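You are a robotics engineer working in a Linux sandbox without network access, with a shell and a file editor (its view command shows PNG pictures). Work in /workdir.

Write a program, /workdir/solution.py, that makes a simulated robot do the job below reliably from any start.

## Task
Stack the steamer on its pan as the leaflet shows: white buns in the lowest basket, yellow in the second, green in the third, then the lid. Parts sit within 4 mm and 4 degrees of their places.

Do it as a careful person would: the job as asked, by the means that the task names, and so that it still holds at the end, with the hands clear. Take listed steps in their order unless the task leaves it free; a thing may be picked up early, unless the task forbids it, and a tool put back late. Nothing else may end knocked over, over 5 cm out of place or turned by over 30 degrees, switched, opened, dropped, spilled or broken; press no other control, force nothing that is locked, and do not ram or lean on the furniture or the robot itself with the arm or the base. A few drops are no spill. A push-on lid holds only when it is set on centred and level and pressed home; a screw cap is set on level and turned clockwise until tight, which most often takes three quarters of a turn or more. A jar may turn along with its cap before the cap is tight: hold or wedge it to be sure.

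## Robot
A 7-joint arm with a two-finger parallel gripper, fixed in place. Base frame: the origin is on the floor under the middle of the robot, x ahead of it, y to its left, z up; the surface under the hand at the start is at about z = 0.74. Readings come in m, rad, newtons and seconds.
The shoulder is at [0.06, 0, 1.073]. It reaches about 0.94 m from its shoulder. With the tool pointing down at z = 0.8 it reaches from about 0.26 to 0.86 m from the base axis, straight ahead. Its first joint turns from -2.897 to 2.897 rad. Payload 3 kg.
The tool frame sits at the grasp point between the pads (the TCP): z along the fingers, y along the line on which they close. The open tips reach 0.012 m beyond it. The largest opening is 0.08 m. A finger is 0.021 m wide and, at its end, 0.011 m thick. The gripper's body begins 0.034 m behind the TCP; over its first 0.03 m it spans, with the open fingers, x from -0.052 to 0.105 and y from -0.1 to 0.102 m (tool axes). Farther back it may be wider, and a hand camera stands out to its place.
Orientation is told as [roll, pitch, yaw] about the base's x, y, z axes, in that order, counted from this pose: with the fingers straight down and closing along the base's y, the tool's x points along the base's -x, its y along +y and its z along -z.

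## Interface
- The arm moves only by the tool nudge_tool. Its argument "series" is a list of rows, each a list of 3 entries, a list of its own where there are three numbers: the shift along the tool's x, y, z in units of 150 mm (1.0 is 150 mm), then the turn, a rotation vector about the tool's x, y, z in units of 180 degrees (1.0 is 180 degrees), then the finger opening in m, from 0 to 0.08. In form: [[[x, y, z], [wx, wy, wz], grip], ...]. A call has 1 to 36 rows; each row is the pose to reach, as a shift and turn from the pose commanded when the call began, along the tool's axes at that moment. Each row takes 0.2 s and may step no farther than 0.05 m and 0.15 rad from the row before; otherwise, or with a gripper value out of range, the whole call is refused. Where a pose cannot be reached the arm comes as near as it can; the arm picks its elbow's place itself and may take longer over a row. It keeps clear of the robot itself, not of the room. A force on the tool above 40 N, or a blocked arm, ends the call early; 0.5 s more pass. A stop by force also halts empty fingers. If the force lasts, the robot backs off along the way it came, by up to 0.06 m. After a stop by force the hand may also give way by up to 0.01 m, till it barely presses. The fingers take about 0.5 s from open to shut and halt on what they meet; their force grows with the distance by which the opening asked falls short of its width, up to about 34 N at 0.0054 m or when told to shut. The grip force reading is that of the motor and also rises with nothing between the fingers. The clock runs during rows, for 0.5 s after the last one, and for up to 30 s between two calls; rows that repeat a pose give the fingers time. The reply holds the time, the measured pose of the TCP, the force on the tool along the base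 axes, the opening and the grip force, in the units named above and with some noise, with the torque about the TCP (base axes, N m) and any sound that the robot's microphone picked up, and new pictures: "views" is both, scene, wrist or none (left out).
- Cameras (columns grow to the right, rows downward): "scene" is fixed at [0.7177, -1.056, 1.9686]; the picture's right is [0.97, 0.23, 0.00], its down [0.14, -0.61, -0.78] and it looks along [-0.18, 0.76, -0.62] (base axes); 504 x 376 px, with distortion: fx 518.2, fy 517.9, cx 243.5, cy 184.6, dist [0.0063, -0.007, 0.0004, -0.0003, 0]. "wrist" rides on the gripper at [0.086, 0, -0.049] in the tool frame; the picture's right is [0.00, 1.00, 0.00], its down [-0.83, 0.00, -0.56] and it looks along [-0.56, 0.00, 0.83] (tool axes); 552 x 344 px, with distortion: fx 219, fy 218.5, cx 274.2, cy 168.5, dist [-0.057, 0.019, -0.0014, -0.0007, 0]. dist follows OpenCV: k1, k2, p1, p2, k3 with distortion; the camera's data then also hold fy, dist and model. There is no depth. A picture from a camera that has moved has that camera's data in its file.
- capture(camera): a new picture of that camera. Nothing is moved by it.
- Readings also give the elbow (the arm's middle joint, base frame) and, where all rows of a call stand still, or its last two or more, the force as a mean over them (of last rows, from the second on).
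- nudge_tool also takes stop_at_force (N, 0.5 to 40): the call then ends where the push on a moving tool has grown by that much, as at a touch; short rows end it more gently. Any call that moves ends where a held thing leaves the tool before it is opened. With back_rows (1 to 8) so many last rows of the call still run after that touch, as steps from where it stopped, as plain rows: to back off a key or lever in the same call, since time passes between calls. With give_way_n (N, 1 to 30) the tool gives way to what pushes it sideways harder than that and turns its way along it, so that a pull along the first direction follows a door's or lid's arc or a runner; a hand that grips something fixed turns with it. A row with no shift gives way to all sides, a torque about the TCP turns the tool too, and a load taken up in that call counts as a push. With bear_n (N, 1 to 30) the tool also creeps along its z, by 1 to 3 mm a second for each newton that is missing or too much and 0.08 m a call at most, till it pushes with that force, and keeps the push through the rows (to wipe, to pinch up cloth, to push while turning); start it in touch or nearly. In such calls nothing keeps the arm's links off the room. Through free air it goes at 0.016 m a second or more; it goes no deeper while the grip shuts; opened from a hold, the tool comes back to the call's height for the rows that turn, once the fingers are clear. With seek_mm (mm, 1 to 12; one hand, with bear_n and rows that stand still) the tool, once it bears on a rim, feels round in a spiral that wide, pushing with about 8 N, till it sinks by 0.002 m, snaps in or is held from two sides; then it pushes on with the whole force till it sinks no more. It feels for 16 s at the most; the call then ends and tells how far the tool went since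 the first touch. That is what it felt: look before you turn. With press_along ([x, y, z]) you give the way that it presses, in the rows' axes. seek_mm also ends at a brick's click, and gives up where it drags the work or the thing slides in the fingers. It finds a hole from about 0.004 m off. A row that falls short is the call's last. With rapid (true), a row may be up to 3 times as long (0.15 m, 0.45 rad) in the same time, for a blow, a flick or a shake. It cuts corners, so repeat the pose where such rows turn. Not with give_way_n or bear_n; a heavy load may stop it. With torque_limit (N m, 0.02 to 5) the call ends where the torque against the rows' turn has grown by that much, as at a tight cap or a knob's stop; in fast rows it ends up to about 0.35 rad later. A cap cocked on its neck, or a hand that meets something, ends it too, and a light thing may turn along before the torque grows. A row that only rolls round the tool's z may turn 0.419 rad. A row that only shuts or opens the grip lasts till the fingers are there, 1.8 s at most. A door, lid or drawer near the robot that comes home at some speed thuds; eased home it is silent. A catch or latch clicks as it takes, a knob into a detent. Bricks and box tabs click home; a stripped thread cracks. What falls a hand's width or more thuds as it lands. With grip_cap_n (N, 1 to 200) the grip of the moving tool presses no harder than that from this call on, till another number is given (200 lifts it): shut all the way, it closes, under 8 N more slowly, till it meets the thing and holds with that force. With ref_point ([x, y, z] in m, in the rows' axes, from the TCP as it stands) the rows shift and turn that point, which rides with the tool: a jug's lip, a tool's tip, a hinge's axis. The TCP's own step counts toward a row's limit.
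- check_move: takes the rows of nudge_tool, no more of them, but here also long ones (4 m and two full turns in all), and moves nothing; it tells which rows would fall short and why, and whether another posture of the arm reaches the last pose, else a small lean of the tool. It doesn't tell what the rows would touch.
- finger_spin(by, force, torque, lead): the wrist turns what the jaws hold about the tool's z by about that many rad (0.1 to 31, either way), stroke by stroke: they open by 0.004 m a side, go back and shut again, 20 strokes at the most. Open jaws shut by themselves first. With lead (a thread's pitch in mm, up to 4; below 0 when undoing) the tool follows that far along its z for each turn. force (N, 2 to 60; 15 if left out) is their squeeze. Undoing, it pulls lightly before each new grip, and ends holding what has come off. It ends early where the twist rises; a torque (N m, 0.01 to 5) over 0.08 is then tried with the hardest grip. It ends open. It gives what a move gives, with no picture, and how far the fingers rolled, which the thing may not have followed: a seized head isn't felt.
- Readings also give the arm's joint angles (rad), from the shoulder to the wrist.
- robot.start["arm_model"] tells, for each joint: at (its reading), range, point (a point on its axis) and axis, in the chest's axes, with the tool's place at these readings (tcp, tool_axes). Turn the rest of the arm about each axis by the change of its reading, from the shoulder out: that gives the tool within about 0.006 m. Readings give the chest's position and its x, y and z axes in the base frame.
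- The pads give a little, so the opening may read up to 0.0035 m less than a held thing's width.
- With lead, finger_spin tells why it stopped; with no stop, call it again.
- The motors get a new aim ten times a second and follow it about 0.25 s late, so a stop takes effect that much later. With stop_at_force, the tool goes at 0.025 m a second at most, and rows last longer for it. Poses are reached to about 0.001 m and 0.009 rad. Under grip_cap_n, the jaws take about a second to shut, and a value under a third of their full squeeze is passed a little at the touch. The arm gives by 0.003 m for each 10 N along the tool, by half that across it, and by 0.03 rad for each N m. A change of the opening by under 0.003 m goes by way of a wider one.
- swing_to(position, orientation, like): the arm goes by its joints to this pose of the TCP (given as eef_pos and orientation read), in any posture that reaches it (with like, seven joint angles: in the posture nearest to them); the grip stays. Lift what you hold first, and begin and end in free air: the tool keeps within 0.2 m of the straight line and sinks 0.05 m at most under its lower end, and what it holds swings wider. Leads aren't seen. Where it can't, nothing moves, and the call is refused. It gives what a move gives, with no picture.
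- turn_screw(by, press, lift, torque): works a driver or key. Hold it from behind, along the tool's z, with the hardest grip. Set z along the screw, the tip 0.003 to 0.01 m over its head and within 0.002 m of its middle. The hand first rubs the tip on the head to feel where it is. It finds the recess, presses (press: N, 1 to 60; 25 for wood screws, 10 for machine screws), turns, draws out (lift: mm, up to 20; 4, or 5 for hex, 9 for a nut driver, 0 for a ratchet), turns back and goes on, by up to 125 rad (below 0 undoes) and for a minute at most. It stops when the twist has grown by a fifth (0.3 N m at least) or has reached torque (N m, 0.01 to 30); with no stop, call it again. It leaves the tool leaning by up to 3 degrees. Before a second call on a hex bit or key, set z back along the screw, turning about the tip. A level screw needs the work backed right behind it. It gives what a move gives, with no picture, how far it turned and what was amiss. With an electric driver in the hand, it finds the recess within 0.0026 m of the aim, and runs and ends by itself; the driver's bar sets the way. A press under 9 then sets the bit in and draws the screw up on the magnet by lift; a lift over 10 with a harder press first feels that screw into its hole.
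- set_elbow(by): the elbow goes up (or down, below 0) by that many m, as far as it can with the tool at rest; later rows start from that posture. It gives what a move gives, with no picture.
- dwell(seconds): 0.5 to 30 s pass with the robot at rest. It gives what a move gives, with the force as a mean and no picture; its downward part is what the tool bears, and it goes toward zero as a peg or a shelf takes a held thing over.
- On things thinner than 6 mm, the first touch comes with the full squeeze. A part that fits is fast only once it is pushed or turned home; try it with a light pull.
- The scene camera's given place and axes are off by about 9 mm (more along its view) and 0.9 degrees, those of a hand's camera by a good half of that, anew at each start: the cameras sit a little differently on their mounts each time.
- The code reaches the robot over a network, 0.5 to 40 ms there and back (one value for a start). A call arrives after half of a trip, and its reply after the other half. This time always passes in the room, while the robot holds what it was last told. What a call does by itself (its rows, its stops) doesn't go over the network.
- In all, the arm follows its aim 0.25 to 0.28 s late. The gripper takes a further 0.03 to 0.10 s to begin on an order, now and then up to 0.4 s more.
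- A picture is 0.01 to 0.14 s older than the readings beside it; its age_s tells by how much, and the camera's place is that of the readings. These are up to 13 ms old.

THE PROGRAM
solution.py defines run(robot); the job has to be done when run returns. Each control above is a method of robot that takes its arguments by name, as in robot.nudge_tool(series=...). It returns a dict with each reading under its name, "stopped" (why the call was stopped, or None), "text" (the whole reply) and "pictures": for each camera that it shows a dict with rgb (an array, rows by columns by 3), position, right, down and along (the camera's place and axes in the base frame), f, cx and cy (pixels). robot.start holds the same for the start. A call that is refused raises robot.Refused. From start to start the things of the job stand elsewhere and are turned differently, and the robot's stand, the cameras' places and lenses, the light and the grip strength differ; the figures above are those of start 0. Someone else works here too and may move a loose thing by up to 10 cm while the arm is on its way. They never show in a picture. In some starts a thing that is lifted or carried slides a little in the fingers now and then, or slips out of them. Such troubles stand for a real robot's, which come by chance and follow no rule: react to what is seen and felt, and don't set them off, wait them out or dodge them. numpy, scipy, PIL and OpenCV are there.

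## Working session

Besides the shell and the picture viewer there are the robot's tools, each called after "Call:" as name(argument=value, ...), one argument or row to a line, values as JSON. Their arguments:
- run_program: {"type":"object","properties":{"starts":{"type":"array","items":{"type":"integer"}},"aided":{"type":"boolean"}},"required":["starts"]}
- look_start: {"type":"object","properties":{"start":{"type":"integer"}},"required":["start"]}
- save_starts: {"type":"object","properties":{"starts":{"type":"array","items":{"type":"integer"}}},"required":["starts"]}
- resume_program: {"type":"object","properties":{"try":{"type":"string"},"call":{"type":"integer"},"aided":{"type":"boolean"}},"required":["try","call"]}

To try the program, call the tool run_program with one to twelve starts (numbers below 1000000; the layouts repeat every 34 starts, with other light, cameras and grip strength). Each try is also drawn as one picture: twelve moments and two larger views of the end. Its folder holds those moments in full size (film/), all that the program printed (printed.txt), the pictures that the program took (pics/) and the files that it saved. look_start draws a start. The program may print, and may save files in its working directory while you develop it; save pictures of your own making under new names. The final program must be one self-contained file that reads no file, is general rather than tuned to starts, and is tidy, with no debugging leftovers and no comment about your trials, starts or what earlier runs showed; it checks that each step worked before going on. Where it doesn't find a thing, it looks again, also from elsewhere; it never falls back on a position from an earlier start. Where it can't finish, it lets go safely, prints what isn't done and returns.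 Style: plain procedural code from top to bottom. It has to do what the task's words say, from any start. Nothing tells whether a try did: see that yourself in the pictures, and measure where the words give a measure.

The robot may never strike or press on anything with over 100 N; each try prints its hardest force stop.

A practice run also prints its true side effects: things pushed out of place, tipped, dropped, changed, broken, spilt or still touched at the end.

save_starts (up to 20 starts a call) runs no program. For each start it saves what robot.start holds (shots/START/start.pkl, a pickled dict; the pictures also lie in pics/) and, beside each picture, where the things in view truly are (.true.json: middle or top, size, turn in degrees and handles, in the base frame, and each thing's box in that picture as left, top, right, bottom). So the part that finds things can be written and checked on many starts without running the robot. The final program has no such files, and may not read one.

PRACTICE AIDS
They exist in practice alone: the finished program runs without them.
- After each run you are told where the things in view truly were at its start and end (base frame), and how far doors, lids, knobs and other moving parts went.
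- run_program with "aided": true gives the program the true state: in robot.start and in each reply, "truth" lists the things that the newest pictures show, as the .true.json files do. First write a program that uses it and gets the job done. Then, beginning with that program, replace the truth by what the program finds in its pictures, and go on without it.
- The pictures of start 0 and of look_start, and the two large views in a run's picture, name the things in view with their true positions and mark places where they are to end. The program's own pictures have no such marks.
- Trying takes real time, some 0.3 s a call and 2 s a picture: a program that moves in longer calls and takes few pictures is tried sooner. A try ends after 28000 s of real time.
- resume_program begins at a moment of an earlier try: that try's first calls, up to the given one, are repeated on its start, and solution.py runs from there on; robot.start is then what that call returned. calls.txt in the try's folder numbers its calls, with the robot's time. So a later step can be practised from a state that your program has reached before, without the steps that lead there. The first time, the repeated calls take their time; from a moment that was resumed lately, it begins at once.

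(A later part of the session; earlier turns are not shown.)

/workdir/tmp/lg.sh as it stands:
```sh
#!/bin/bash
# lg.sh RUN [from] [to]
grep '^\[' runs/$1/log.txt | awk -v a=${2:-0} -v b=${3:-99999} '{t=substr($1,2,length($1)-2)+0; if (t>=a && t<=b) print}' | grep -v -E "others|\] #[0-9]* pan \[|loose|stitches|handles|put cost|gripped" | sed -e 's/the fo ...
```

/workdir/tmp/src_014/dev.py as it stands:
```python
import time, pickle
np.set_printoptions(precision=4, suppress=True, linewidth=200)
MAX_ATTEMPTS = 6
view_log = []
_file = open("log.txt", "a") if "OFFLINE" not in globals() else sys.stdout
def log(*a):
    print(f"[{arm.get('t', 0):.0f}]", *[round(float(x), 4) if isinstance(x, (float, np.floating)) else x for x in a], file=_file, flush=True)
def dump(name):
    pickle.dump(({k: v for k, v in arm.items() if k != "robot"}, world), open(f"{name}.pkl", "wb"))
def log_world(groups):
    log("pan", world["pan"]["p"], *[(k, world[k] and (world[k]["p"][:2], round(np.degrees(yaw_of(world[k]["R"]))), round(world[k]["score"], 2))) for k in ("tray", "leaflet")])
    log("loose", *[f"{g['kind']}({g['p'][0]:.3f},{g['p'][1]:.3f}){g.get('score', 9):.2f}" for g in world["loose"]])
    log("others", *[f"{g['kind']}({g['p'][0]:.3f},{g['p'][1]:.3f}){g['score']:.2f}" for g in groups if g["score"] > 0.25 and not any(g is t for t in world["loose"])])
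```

```bash
cd /workdir && ./mk.sh && wc -l solution.py src/*.py && python3 tmp/acc.py 047 | cut -c1-220 | head -30; cat mk.sh; ls runs | tail -12
```

```text
  1822 solution.py
   131 src/a_head.py
   229 src/b_see.py
   304 src/c_measure.py
   332 src/d_move.py
    29 src/dev.py
   152 src/e_survey.py
   645 src/f_job.py
  3644 total
047_start206 pan moved 0.0 B1.0 w0.8 w1.3 w0.4 B0.0/-1 y0.6 y0.3 y1.5 B1.0 g0.8 g0.7 g1.3 B1.0 g0.8 g0.7 g0.4 L1.0 L1.0
047_start207 pan moved 0.0 B1.0 w0.8 w0.5 w0.6 B0.0 y1.4 y0.9 y0.6 B0.0 g1.1 g0.5 g0.9 B1.0 g1.1 g0.9 g0.6 L0.0 L0.0
047_start208 pan moved 0.0 B0.0 w0.9 w1.2 w0.3 B0.0 y1.8 y1.5 y1.1 B1.0/1 g0.6 g1.5 g0.3 B1.4/1 g0.6 g1.2 g1.2 L0.0 L0.0
047_start209 pan moved 0.0 B1.4 w1.4 w1.4 w0.6 B1.0 y1.7 y1.3 y0.9 B1.0 g1.4 g0.6 g0.6 B0.0 g0.3/1 g1.7/1 g1.4 L1.0/-1 L1.0/-1
047_start210 pan moved 0.0 B1.4 w0.6 w1.1 w1.0 B1.4 y1.0 y0.1 y0.3 B1.0 g1.1 g0.1 g1.1 B1.0 g1.0 g1.5 g0.3 L1.0 L1.0
047_start211 pan moved 0.0 B1.4 w0.8 w0.9 w1.2 B1.0/-1 y1.9 y0.9 y0.4 B2.2/-1 g1.0 g1.4 g1.3 B1.4/-1 g0.8 g1.4 g1.2 L1.4 L1.0
047_start212 pan moved 8.2 B0.0 w6.5 w2.0 w1.9 B1.4 y2.0 y1.9 y1.1 B2.2 g2.0 g2.6 g2.5 B2.0 g2.8 g2.6 g1.9 L1.4 w13.3/57 L2.8
047_start213 pan moved 0.0 B1.4 w1.8 w1.1 w1.1 B0.0/-1 y0.4 y1.1 y1.4 B0.0 g1.6 g0.6 g0.1 B1.0 g2.5 g0.4 g0.9 L0.0/-1 L0.0/-1
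#!/bin/bash
cd /workdir; cat src/a_head.py src/dev.py src/b_see.py src/c_measure.py src/d_move.py src/e_survey.py src/f_job.py "$@" > solution.py; python3 -c "import ast;ast.parse(open('solution.py').read())"
046_start152
046_start197
046_start203
046_start205
047_start206
047_start207
047_start208
047_start209
047_start210
047_start211
047_start212
047_start213
```

```bash
cd /workdir && cat src/a_head.py src/dev.py
```

```text
"""Stack the steamer on its pan as the leaflet shows.

Pan, basket, three white buns, basket, three yellow buns, basket, three green buns, lid.
Everything is found with the hand camera. Lengths are in m, angles in rad.
"""
import contextlib
import itertools

import cv2
import numpy as np
from scipy import ndimage
from scipy.optimize import least_squares
from scipy.spatial.transform import Rotation

# The parts. Heights count from a part's underside.
RIM_R = 0.0815                                  # collar of the pan and of a basket
PAN_H, PAN_SEAT = 0.070, 0.062
HANDLE_R, HANDLE_H = 0.1035, 0.047
BASKET_H, BASKET_SEAT, LINER_H = 0.052, 0.044, 0.0104
WALL_R, WALL_FACETS = 0.074, 16                 # where the fingers pinch a basket
STITCH_PITCH = np.radians(4.1)                  # between the three dark lines on each quarter of its collar
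LID_R, LID_H, KNOB_R, KNOB_H = 0.075, 0.022, 0.0125, 0.046
BUN_R, BUN_H, BUN_WAIST = 0.0245, 0.032, 0.011
BUN_RING = 0.0365                               # the buns' distance from a basket's middle
TRAY_HALF, TRAY_H, TRAY_FLOOR = 0.1125, 0.012, 0.004
LEAFLET_HALF, LEAFLET_H, LEAFLET_LEAN = 0.21, 0.265, np.radians(30)
COLOURS = ("white", "yellow", "green")
KINDS = ("basket", "lid", "green", "yellow", "white")
LINER_HOLES = np.array([[0.0, 0.0, LINER_H]] + [
    [r * np.cos(2 * np.pi * i / n), r * np.sin(2 * np.pi * i / n), LINER_H]
    for r, n in ((0.0182, 6), (0.0351, 12), (0.052, 18)) for i in range(n)])
BUN_PROFILE = np.array([                        # (radius, height)
    (0.0175, 0), (0.0207, 0.0015), (0.0224, 0.004), (0.0237, 0.007), (0.0239, 0.011), (0.0234, 0.015),
    (0.0221, 0.019), (0.0192, 0.023), (0.0152, 0.0265), (0.0095, 0.0295), (0.004, 0.031)])
BUN_RESTS = np.radians([93, 152, 180])          # tilts at which a toppled bun stays
BUN_LEANS = np.radians([35, 65, 122])           # and those between, where something props it
PLEATS, PLEAT_TWIST = 12, 20.0                  # on a bun's top; the twist is in rad for each m of radius
TINTS = {"white": (1 / 3, 1 / 3, 1 / 3), "yellow": (0.5, 0.5, -1), "green": (-0.8, 1.6, -0.8)}

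# The robot.
TOOL_DOWN = np.diag([-1.0, 1.0, -1.0])
UP = np.array([0.0, 0.0, 1.0])
OPEN = 0.08
BUN_GRIPS = (                                   # a bun's waist in the tool's x and z, and what that grip costs
    (0.006, 0.007, 0), (0.006, 0.011, 0.3), (0.006, 0.014, 3), (0.0105, 0.011, 3), (0.0135, 0.011, 6))
RIGHTING_LEANS = np.arange(-9, 17) / 10         # of the hand, as it lets go of a toppled bun
MAST, MAST_R = np.array([-0.18, 0.17]), 0.03    # the pole on the robot's stand
CLEAR_OF_MAST = 1.7                             # up to this turn of the first joint
CAMERA_AT = np.array([0.086, 0.0, -0.049])
CAMERA_ALONG = np.array([-0.5607, 0.0, 0.828])
UPPER_ARM, FOREARM, ELBOW_KINK = 0.316, 0.384, 0.0825
WRIST_BACK, WRIST_ASIDE = 0.207, 0.088
SPAN_MIN, SPAN_MAX = 0.226, 0.7155              # from the shoulder to the wrist
JOINTS_MIN = np.array([-2.7, -1.6, -2.7, 0.2, -1.6, 0.2, -3.52])
JOINTS_MAX = np.array([2.7, 1.6, 2.7, 3.0, 1.6, 3.0, 1.95])
HAND_BALLS = np.array(                          # (x, y, z, radius) in the tool's axes
    [(0, 0.054, -0.077, 0.054), (0, -0.052, -0.08, 0.051), (0, 0, -0.095, 0.055)]
    + [(0, 0, z, 0.06) for z in (-0.14, -0.18, -0.22, -0.26)] + [(0.088, 0, -0.06, 0.024)])
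HAND_CORNERS = np.array(                        # points on the hand's underside and sides
    [(x, y, -0.034) for x in np.linspace(-0.032, 0.032, 5) for y in np.linspace(-0.102, 0.102, 9)]
    + [(x, y, z) for x in (-0.032, 0.032) for y in (-0.102, 0.102) for z in (-0.05, -0.07, -0.1, -0.125)]
    + [(x, y, z) for x, z in ((-0.044, -0.0415), (-0.056, -0.0415), (-0.056, -0.06), (-0.056, -0.085), (0.05, -0.048),
                              (0.07, -0.048), (0.09, -0.048), (0.106, -0.048)) for y in (-0.022, 0.022)])
FOREARM_BALLS = np.array(                       # from the wrist: y along its hinge, z along the forearm
    [(0, -0.012, 0, 0.066), (0, 0.035, 0, 0.066), (0, 0.075, 0, 0.072), (0, 0.08, -0.06, 0.06),
     (0, 0.075, -0.12, 0.06), (0, 0.04, -0.18, 0.07), (0, 0, -0.24, 0.075), (0, 0, -0.3, 0.075)])

MAX_STALLS = 18                                 # steps without headway before the program gives up

arm = {}                                        # the robot and its latest readings
world = {}                                      # what has been found so far


class Trouble(Exception):
    """A step went wrong; the program looks again and tries anew."""


# ---------------------------------------------------------------- geometry

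def turn(vector):
    return Rotation.from_rotvec(vector).as_matrix()


def turn_z(angle):
    return turn([0.0, 0.0, angle])


def heading(angle):
    """Level unit vector(s) at an angle from the base's x."""
    return np.stack([np.cos(angle), np.sin(angle), np.zeros_like(angle)], -1)


def wrap(angle, period=2 * np.pi):
    return (angle + period / 2) % period - period / 2


def unit(vectors):
    return vectors / np.linalg.norm(vectors, axis=-1, keepdims=True)


def apart(a, b):
    """Level distance."""
    return float(np.hypot(a[0] - b[0], a[1] - b[1]))


def azimuth_of(place):
    """Direction of a place as seen from the shoulder."""
    return float(np.arctan2(place[1] - arm["shoulder"][1], place[0] - arm["shoulder"][0]))


def yaw_of(axes):
    return float(np.arctan2(axes[1, 0], axes[0, 0]))


def tilt_of(axes):
    return float(np.arccos(np.clip(axes[2, 2], -1, 1)))


def circle(radius, height, count=72):
    return radius * heading(np.arange(count) * 2 * np.pi / count) + height * UP


def all_turns(count, axes=np.eye(3)):
    """The axes, turned about the upright in even steps."""
    return Rotation.from_rotvec(np.arange(count)[:, None] * 2 * np.pi / count * UP).as_matrix() @ axes


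def tool_axes(yaw, lean=0.0):
    """The tool pointing down; a lean above 0 raises the camera's side."""
    return turn_z(yaw) @ TOOL_DOWN @ turn([0.0, lean, 0.0])

import time, pickle
np.set_printoptions(precision=4, suppress=True, linewidth=200)
view_log = []
_file = open("log.txt", "a") if "OFFLINE" not in globals() else sys.stdout
def log(*a):
    print(f"[{arm.get('t', 0):.0f}] #{arm.get('n', 0)}", *[round(float(x), 4) if isinstance(x, (float, np.floating)) else x for x in a], file=_file, flush=True)
def dump(name):
    pickle.dump(({k: v for k, v in arm.items() if k != "robot"}, world), open(f"{name}.pkl", "wb"))
def log_world(groups):
    log("pan", world["pan"]["p"], *[(k, world[k] and (world[k]["p"][:2], round(np.degrees(yaw_of(world[k]["R"]))), round(world[k]["score"], 2))) for k in ("tray", "leaflet")])
    log("loose", *[f"{g['kind']}({g['p'][0]:.3f},{g['p'][1]:.3f}){g.get('score', 9):.2f}" for g in world["loose"]])
    log("others", *[f"{g['kind']}({g['p'][0]:.3f},{g['p'][1]:.3f}){g['score']:.2f}" for g in groups if g["score"] > 0.25 and not any(g is t for t in world["loose"])])
import copy, sys
class Recorder:
    def __init__(self, robot):
        self.robot, self.start, self.Refused, self.n, self.file = robot, robot.start, robot.Refused, 0, open("record.pkl", "ab")
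    def __getattr__(self, name):
        def call(**k):
            reply = getattr(self.robot, name)(**k); self.n += 1; arm["n"] = self.n
            frame, names = sys._getframe(1), []
            while frame and frame.f_code.co_name != "run": names.append(frame.f_code.co_name); frame = frame.f_back
            row = {"n": self.n, "name": name, "by": names, "reply": {a: b for a, b in reply.items() if a not in ("pictures", "text")}}
            if name == "capture": row.update(arm={a: b for a, b in arm.items() if a != "robot"}, world=world)
            else: row["args"] = k
            if "truth" in reply: arm["truth"] = reply["truth"]
            pickle.dump(row, self.file); self.file.flush()
            if reply.get("stopped") and k.get("stop_at_force") != 2 and name != "capture": self.capture(camera="wrist"); self.capture(camera="scene")
            return reply
        return call
```

```bash
cd /workdir && cat tmp/acc.py; W=170 tmp/lg.sh 047_start212 | head -120
```

```text
"""last true poses of the parts of each try against their places"""
exec(open('/workdir/tmp/common.py').read())
for run in sorted(d.split('/')[-1] for p in sys.argv[1:] for d in glob.glob(f'/workdir/runs/{p}*')):
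    R=rec(run); pan=None; last={}; pan0=None
    for r in R:
        for t in things(r):
            c=np.array(t['centre'])
            if t['name']=='steamer pan': pan=t; pan0=pan0 or t
    if pan is None: continue
    P=np.array(pan['centre']); ax=turn_z(np.radians(pan['yaw']+90)); ax=ax if ax[:,0]@P>0 else ax@turn_z(np.pi)
    for r in R:
        for t in things(r):
            c=np.array(t['centre']); lv=round((c[2]-.828)/.044)
            if apart(c,P)<.06 and abs(c[2]-.828-.044*lv)<.004 and lv>=0:
                if t['name'].endswith('bun'):
                    G=P+circle(BUN_RING,0,3)@ax.T; i=int(np.argmin([apart(c,g) for g in G])); last[lv,'bun',i]=(t['name'][0],round(1000*apart(c,G[i]),1),t.get('tilt',0),r['n'])
                elif 'basket' in t['name']: last[lv,'b',0]=('B',round(1000*apart(c,P),1),round(wrap(t['yaw']-pan['yaw'],180)),r['n'])
                elif 'lid' in t['name']: last[lv,'l',0]=('L',round(1000*apart(c,P),1),round(wrap(t['yaw']-pan['yaw'],90)),r['n'])
    print(run,'pan moved',round(1000*apart(P,pan0['centre']),1),' '.join(f"{v[0]}{v[1]}"+(f"/{v[2]}" if v[2] else '') for k,v in sorted(last.items())))
[37] #28 liner calibrate 37 37
[41] #31 liner calibrate 37 38
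[45] #34 liner calibrate 32 33
[49] #37 liner calibrate 33 33
[53] #40 liner calibrate 33 33
[56] #43 liner calibrate 37 37
[56] #43 calibration 6 [-0.0039 0.0007 0.0011 -0.0046 0.0034 0.0028 0.0375 0.5952 0.7402 0.4046] 0.0922
[92] #49 liner find_basket 37 37
[97] #53 grip basket 1.7845 [-0.0144 0.0726 0.039 ] 11.25 0.0 0.036
[100] #56 liner measure_again 32 32
[100] #56 seen basket [0.0377 0.3837 0.7405] moved [0.0001 0. 0.0005] []
[106] #59 closed 0.0112 [ 0.0004 0.0001 -0. ]
[110] #61 PLAN {'made': 1, ('white', 1, 2): 0.6863085734999254, ('yellow', 2, 1): 0.44923648577372777, ('yellow', 2, 2): 0.5227026510562591, ('white', 1, 1): 0.7455532622
[110] #61 way 1 0.005 0.1984 [[0.018, 0.455, 0.906], [0.018, 0.455, 0.906], [0.216, 0.472, 0.906], [0.216, 0.472, 0.906], [0.216, 0.472, 0.906]]
[113] #65 liner measure_held 24 25
[113] #65 held basket [-0.0001 -0.0004 0.0008] [ 0.6759 0.0424 -0.1252]
[120] #69 touch [-0.0004 -0.0005 0.0009]
[130] #76 liner add_basket 32 32
[130] #76 placed basket [-0.0002 -0. -0.0002] 0.1668
[130] #76 grip white 4.4547 [ 0.0045 -0.0054 0.0213] -50.0 5.7296 0.066
[136] #80 seen white [0.3626 0.3468 0.7402] moved [-0.0007 0.0015 0. ] [(1.0, 0.39)]
[143] #83 closed 0.0469 [0.0001 0.0001 0.0003]
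[148] #87 way 4 0.002 0.1626 [[0.366, 0.341, 0.939], [0.366, 0.341, 0.939], [0.23, 0.429, 0.939], [0.23, 0.429, 0.939], [0.23, 0.429, 0.899]]
[159] #94 touch [ 0. 0.0004 -0.0001]
[168] #101 liner follow_top 28 28
[168] #101 inspect white [0.2298 0.4367 0.8126] 0.0007 1 [(0.9, 0.51)]
[168] #101 grip white 4.5792 [ 0.006 -0. 0.022] -0.0 0.0 0.066
[178] #106 seen white [0.38 0.464 0.7442] moved [-0.0008 0.0007 0. ] [(1.0, 0.3)]
[188] #109 closed 0.0 [-0.0001 0. -0. ]
[190] #110 TROUBLE the fingers missed the white bun
[198] #116 liner follow_top 24 24
[198] #116 inspect white [0.2297 0.4362 0.8126] 0.0 1 [(0.42, 0.45), (0.35, 0.22, 0.54, 152, 30, 0.5, 122, 60)]
[224] #138 grip white 3.9042 [0.003 0.0052 0.022 ] -120.0 0.0 0.066
[238] #142 seen white [0.4466 0.477 0.7442] moved [-0.0014 0.0006 0. ] [(0.97, 0.38)]
[246] #145 closed 0.0469 [ 0.0004 -0.0005 -0. ]
[250] #149 way 0 0.005 0.2653 [[0.365, 0.47, 0.849], [0.365, 0.47, 0.905], [0.203, 0.384, 0.9]]
[255] #154 DROP white [0.2819 0.437 0.9066] stack [0.2299 0.3997 0.7402] 1
[256] #157 TROUBLE test drop of white
[264] #162 liner follow_top 20 22
[264] #162 inspect white [0.2084 0.4381 0.8126] 0.0216 1 [(0.86, 0.47), (0.58, 0.15, 0.94, 152, -105)]
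[264] #162 inspect white [0.2087 0.3845 0.8431] 0.0109 1 [(0.86, 0.47), (0.58, 0.15, 0.94, 152, -105)]
[286] #183 grip white 11.0836 [ 0.0012 0. -0.0025] -180.0 149.1352 0.055
[303] #187 seen white [0.2085 0.3842 0.8431] moved [-0.0002 -0.0003 0. ] [(0.96, 0.0)]
[310] #190 closed 0.0464 [ 0.0003 -0.0004 -0.0002]
[314] #194 righting 12.0466 [0.0775 0.4157 0.8178] 57.5497 fall 0.0608 lean 91.6732
[314] #194 way 7 0.005 0.1367 [[0.21, 0.386, 0.995], [0.21, 0.386, 0.995], [0.224, 0.382, 0.995], [0.076, 0.415, 0.995], [0.079, 0.409, 0.864]]
[339] #204 TROUBLE the white bun may have rolled
[352] #214 liner follow_top 27 29
[352] #214 inspect white [0.2084 0.4383 0.8126] 0.0216 1 [(0.94, 0.45), (0.36, 0.21, 0.0, 93, 75, 0.0, 122, -120)]
[373] #235 grip white 8.4213 [ 0.0058 -0.01 0.0209] -60.0 5.7296 0.055
[386] #239 seen white [0.2083 0.438 0.8126] moved [-0.0001 -0.0003 0. ] [(0.93, 0.39)]
[394] #242 closed 0.0466 [0.0001 0.0004 0.0001]
[407] #251 touch [0.0001 0.0002 0.0001]
[416] #258 liner follow_top 28 28
[416] #258 inspect white [0.2301 0.4362 0.8126] 0.0003 1 [(0.85, 0.48)]
[416] #258 grip white 4.4362 [-0.0035 0.0061 0.0213] -60.0 5.7296 0.066
[423] #263 seen white [0.0584 0.4444 0.7646] moved [0.0066 0.0038 0.0244] [(0.4, 0.09, 0.82, 93, -165)]
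[423] #263 grip white 2.547 [-0.0067 0. 0.0131] 180.0 72.9465 0.066
[427] #266 seen white [0.0397 0.4381 0.7707] moved [-0.0187 -0.0064 0.0061] [(0.82, 0.0, 0.93, 152, 30)]
[427] #266 grip white 4.9554 [-0.0042 -0. 0.0054] -180.0 143.4056 0.066
[434] #270 seen white [0.0371 0.4361 0.7646] moved [-0.0026 -0.002 -0.0061] [(0.49, 0.0, 0.89, 93, 30)]
[434] #270 grip white 2.6285 [-0.007 -0. 0.011] -180.0 90.1352 0.066
[437] #273 seen white [0.0374 0.4364 0.7646] moved [0.0003 0.0003 0. ] [(0.75, 0.0, 0.82, 93, -165, 0.75, 65, -150)]
[448] #276 closed 0.0461 [-0.0002 -0.0005 -0.0001]
[453] #280 righting 1.3064 [0.0317 0.38 0.7549] 38.5092 fall 0.003 lean 51.5676
[453] #280 way 0 0.005 0.0627 [[0.033, 0.379, 0.817]]
[474] #287 TROUBLE the white bun may have rolled
[485] #296 liner follow_top 29 29
[485] #296 inspect white [0.2298 0.4367 0.8126] 0.0004 1 [(0.82, 0.47)]
[507] #317 grip white 3.6931 [-0.0045 0.0054 0.0213] -50.0 5.7296 0.066
[524] #323 seen white [0.0417 0.3889 0.7707] moved [0.0049 0.0035 0.0305] [(0.54, 0.11, 1.0, 152, -150)]
[524] #323 grip white 2.5853 [-0.0068 0. 0.0094] 0.0 103.2986 0.066
[532] #329 seen white [0.0414 0.389 0.7707] moved [-0.0003 0. 0. ] [(1.0, 0.0)]
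[539] #332 closed 0.0459 [ 0.0002 -0.0005 0.0005]
[544] #336 righting 6.5593 [-0.0103 0.409 0.783 ] 57.6541 fall 0.0261 lean 45.8384
[544] #336 way 0 0.005 0.0534 [[-0.014, 0.41, 0.844]]
[566] #344 TROUBLE the white bun may have rolled
[577] #352 liner follow_top 24 24
[577] #352 inspect white [0.2294 0.4347 0.8126] 0.0016 1 [(0.6, 0.45), (0.44, 0.21, 0.54, 152, 30, 0.58, 122, 30)]
[601] #374 grip white 3.6957 [-0.0024 0.0066 0.0213] -70.0 5.7296 0.066
[614] #378 seen white [-0.0086 0.408 0.7402] moved [0.0005 0.001 0. ] [(1.0, 0.37)]
[620] #381 closed 0.0456 [ 0.0003 -0. 0.0002]
[625] #385 way 4 0.005 0.217 [[-0.01, 0.414, 0.939], [0.008, 0.417, 0.939], [0.205, 0.385, 0.939], [0.205, 0.385, 0.939], [0.205, 0.385, 0.899]]
[637] #393 touch [0.0006 0.0001 0.0003]
[646] #400 liner follow_top 18 20
[646] #400 inspect white [0.1989 0.3816 0.8126] 0.0007 1 [(0.97, 0.42), (0.74, 0.52), (0.4, 0.14, 0.51, 93, -30, 0.62, 65, 180)]
[646] #400 inspect white [0.2301 0.4364 0.8126] 0.0003 1 [(0.97, 0.42), (0.74, 0.52), (0.4, 0.14, 0.51, 93, -30, 0.62, 65, 180)]
[646] #400 grip white 5.977 [0.0056 0.0021 0.022 ] -160.0 0.0 0.066
[654] #404 seen white [0.535 0.5696 0.7442] moved [-0.0017 0.0004 0. ] [(0.97, 0.46)]
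[661] #407 closed 0.046 [-0.0001 -0.0001 0.0003]
[666] #411 way 0 0.0035 0.3406 [[0.41, 0.521, 0.848], [0.41, 0.521, 0.905], [0.256, 0.384, 0.9]]
[673] #417 DROP white [0.3238 0.4539 0.9088] stack [0.2299 0.3997 0.7402] 1
[674] #420 TROUBLE test drop of white
[683] #425 liner follow_top 20 20
[688] #428 liner follow_top 18 18
[693] #431 liner follow_top 23 23
[698] #434 liner follow_top 22 23
[698] #434 inspect white [0.1991 0.3811 0.8126] 0.0009 4 [(0.75, 0.49), (0.82, 0.49), (0.31, 0.19, 0.51, 152, 0, 0.57, 122, -60), (0.75, 0.38), (0.74, 0.47), (0.4, 0.23, 
[698] #434 inspect white [0.2304 0.4366 0.8126] 0.0008 4 [(0.75, 0.49), (0.82, 0.49), (0.31, 0.19, 0.51, 152, 0, 0.57, 122, -60), (0.75, 0.38), (0.74, 0.47), (0.4, 0.23, 
[721] #455 grip white 18.0118 [0.0042 0.0024 0.0225] -150.0 51.5662 0.066
[747] #458 seen white [0.3186 0.4453 0.7402] moved [-0.0043 -0.0031 0. ] [(0.85, 0.32)]
[747] #458 grip white 19.4385 [0.0113 0.0041 0.0204] 20.0 28.6479 0.055
[759] #463 seen white [0.3184 0.4456 0.7402] moved [-0.0003 0.0003 0. ] [(0.92, 0.26)]
[766] #466 closed 0.0463 [-0.0002 0.0001 0.0002]
[771] #470 aside 2.4801 [0.4732 0.3331 0.7402]
[771] #470 way 0 0.002 0.1963 [[0.482, 0.326, 0.826]]
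[777] #476 stopped stopped in row 4: as much as was asked; the commanded pos [0.4821 0.3256 0.7698] [-0.4, -0.5, 0.2] 3
[778] #479 stopped stopped in row 4: as much as was asked; the commanded pos [0.4821 0.3253 0.7693] [-0.5, 0.0, 0.3] 3
[778] #479 touch [-0.0001 -0.0003 0.0085]
[785] #483 grip white 3.8047 [-0.0059 0.001 0.022 ] -10.0 0.0 0.066
[791] #486 seen white [0.4688 0.3368 0.7402] moved [-0.0044 0.0037 0. ] [(1.0, 0.38)]
[791] #486 grip white 3.3207 [-0.007 0.0012 0.0213] -10.0 5.7296 0.066
[795] #489 seen white [0.469 0.3367 0.7402] moved [ 0.0002 -0.0002 0. ] [(1.0, 0.45)]
[802] #492 closed 0.0468 [-0.0001 -0. 0.0003]
[807] #496 way 4 0.005 0.2149 [[0.466, 0.343, 0.939], [0.466, 0.343, 0.939], [0.255, 0.385, 0.939], [0.255, 0.385, 0.939], [0.255, 0.385, 0.899]]
[819] #503 touch [0.0002 0. 0.0001]
[828] #510 liner follow_top 11 12
[828] #510 inspect white [0.1982 0.3805 0.8126] 0.0008 1 [(0.69, 0.47), (0.88, 0.54), (0.4, 0.58)]
[828] #510 inspect white [0.2295 0.4355 0.8126] 0.0004 1 [(0.69, 0.47), (0.88, 0.54), (0.4, 0.58)]
[828] #510 inspect white [0.261 0.3813 0.8126] 0.0004 1 [(0.69, 0.47), (0.88, 0.54), (0.4, 0.58)]
```

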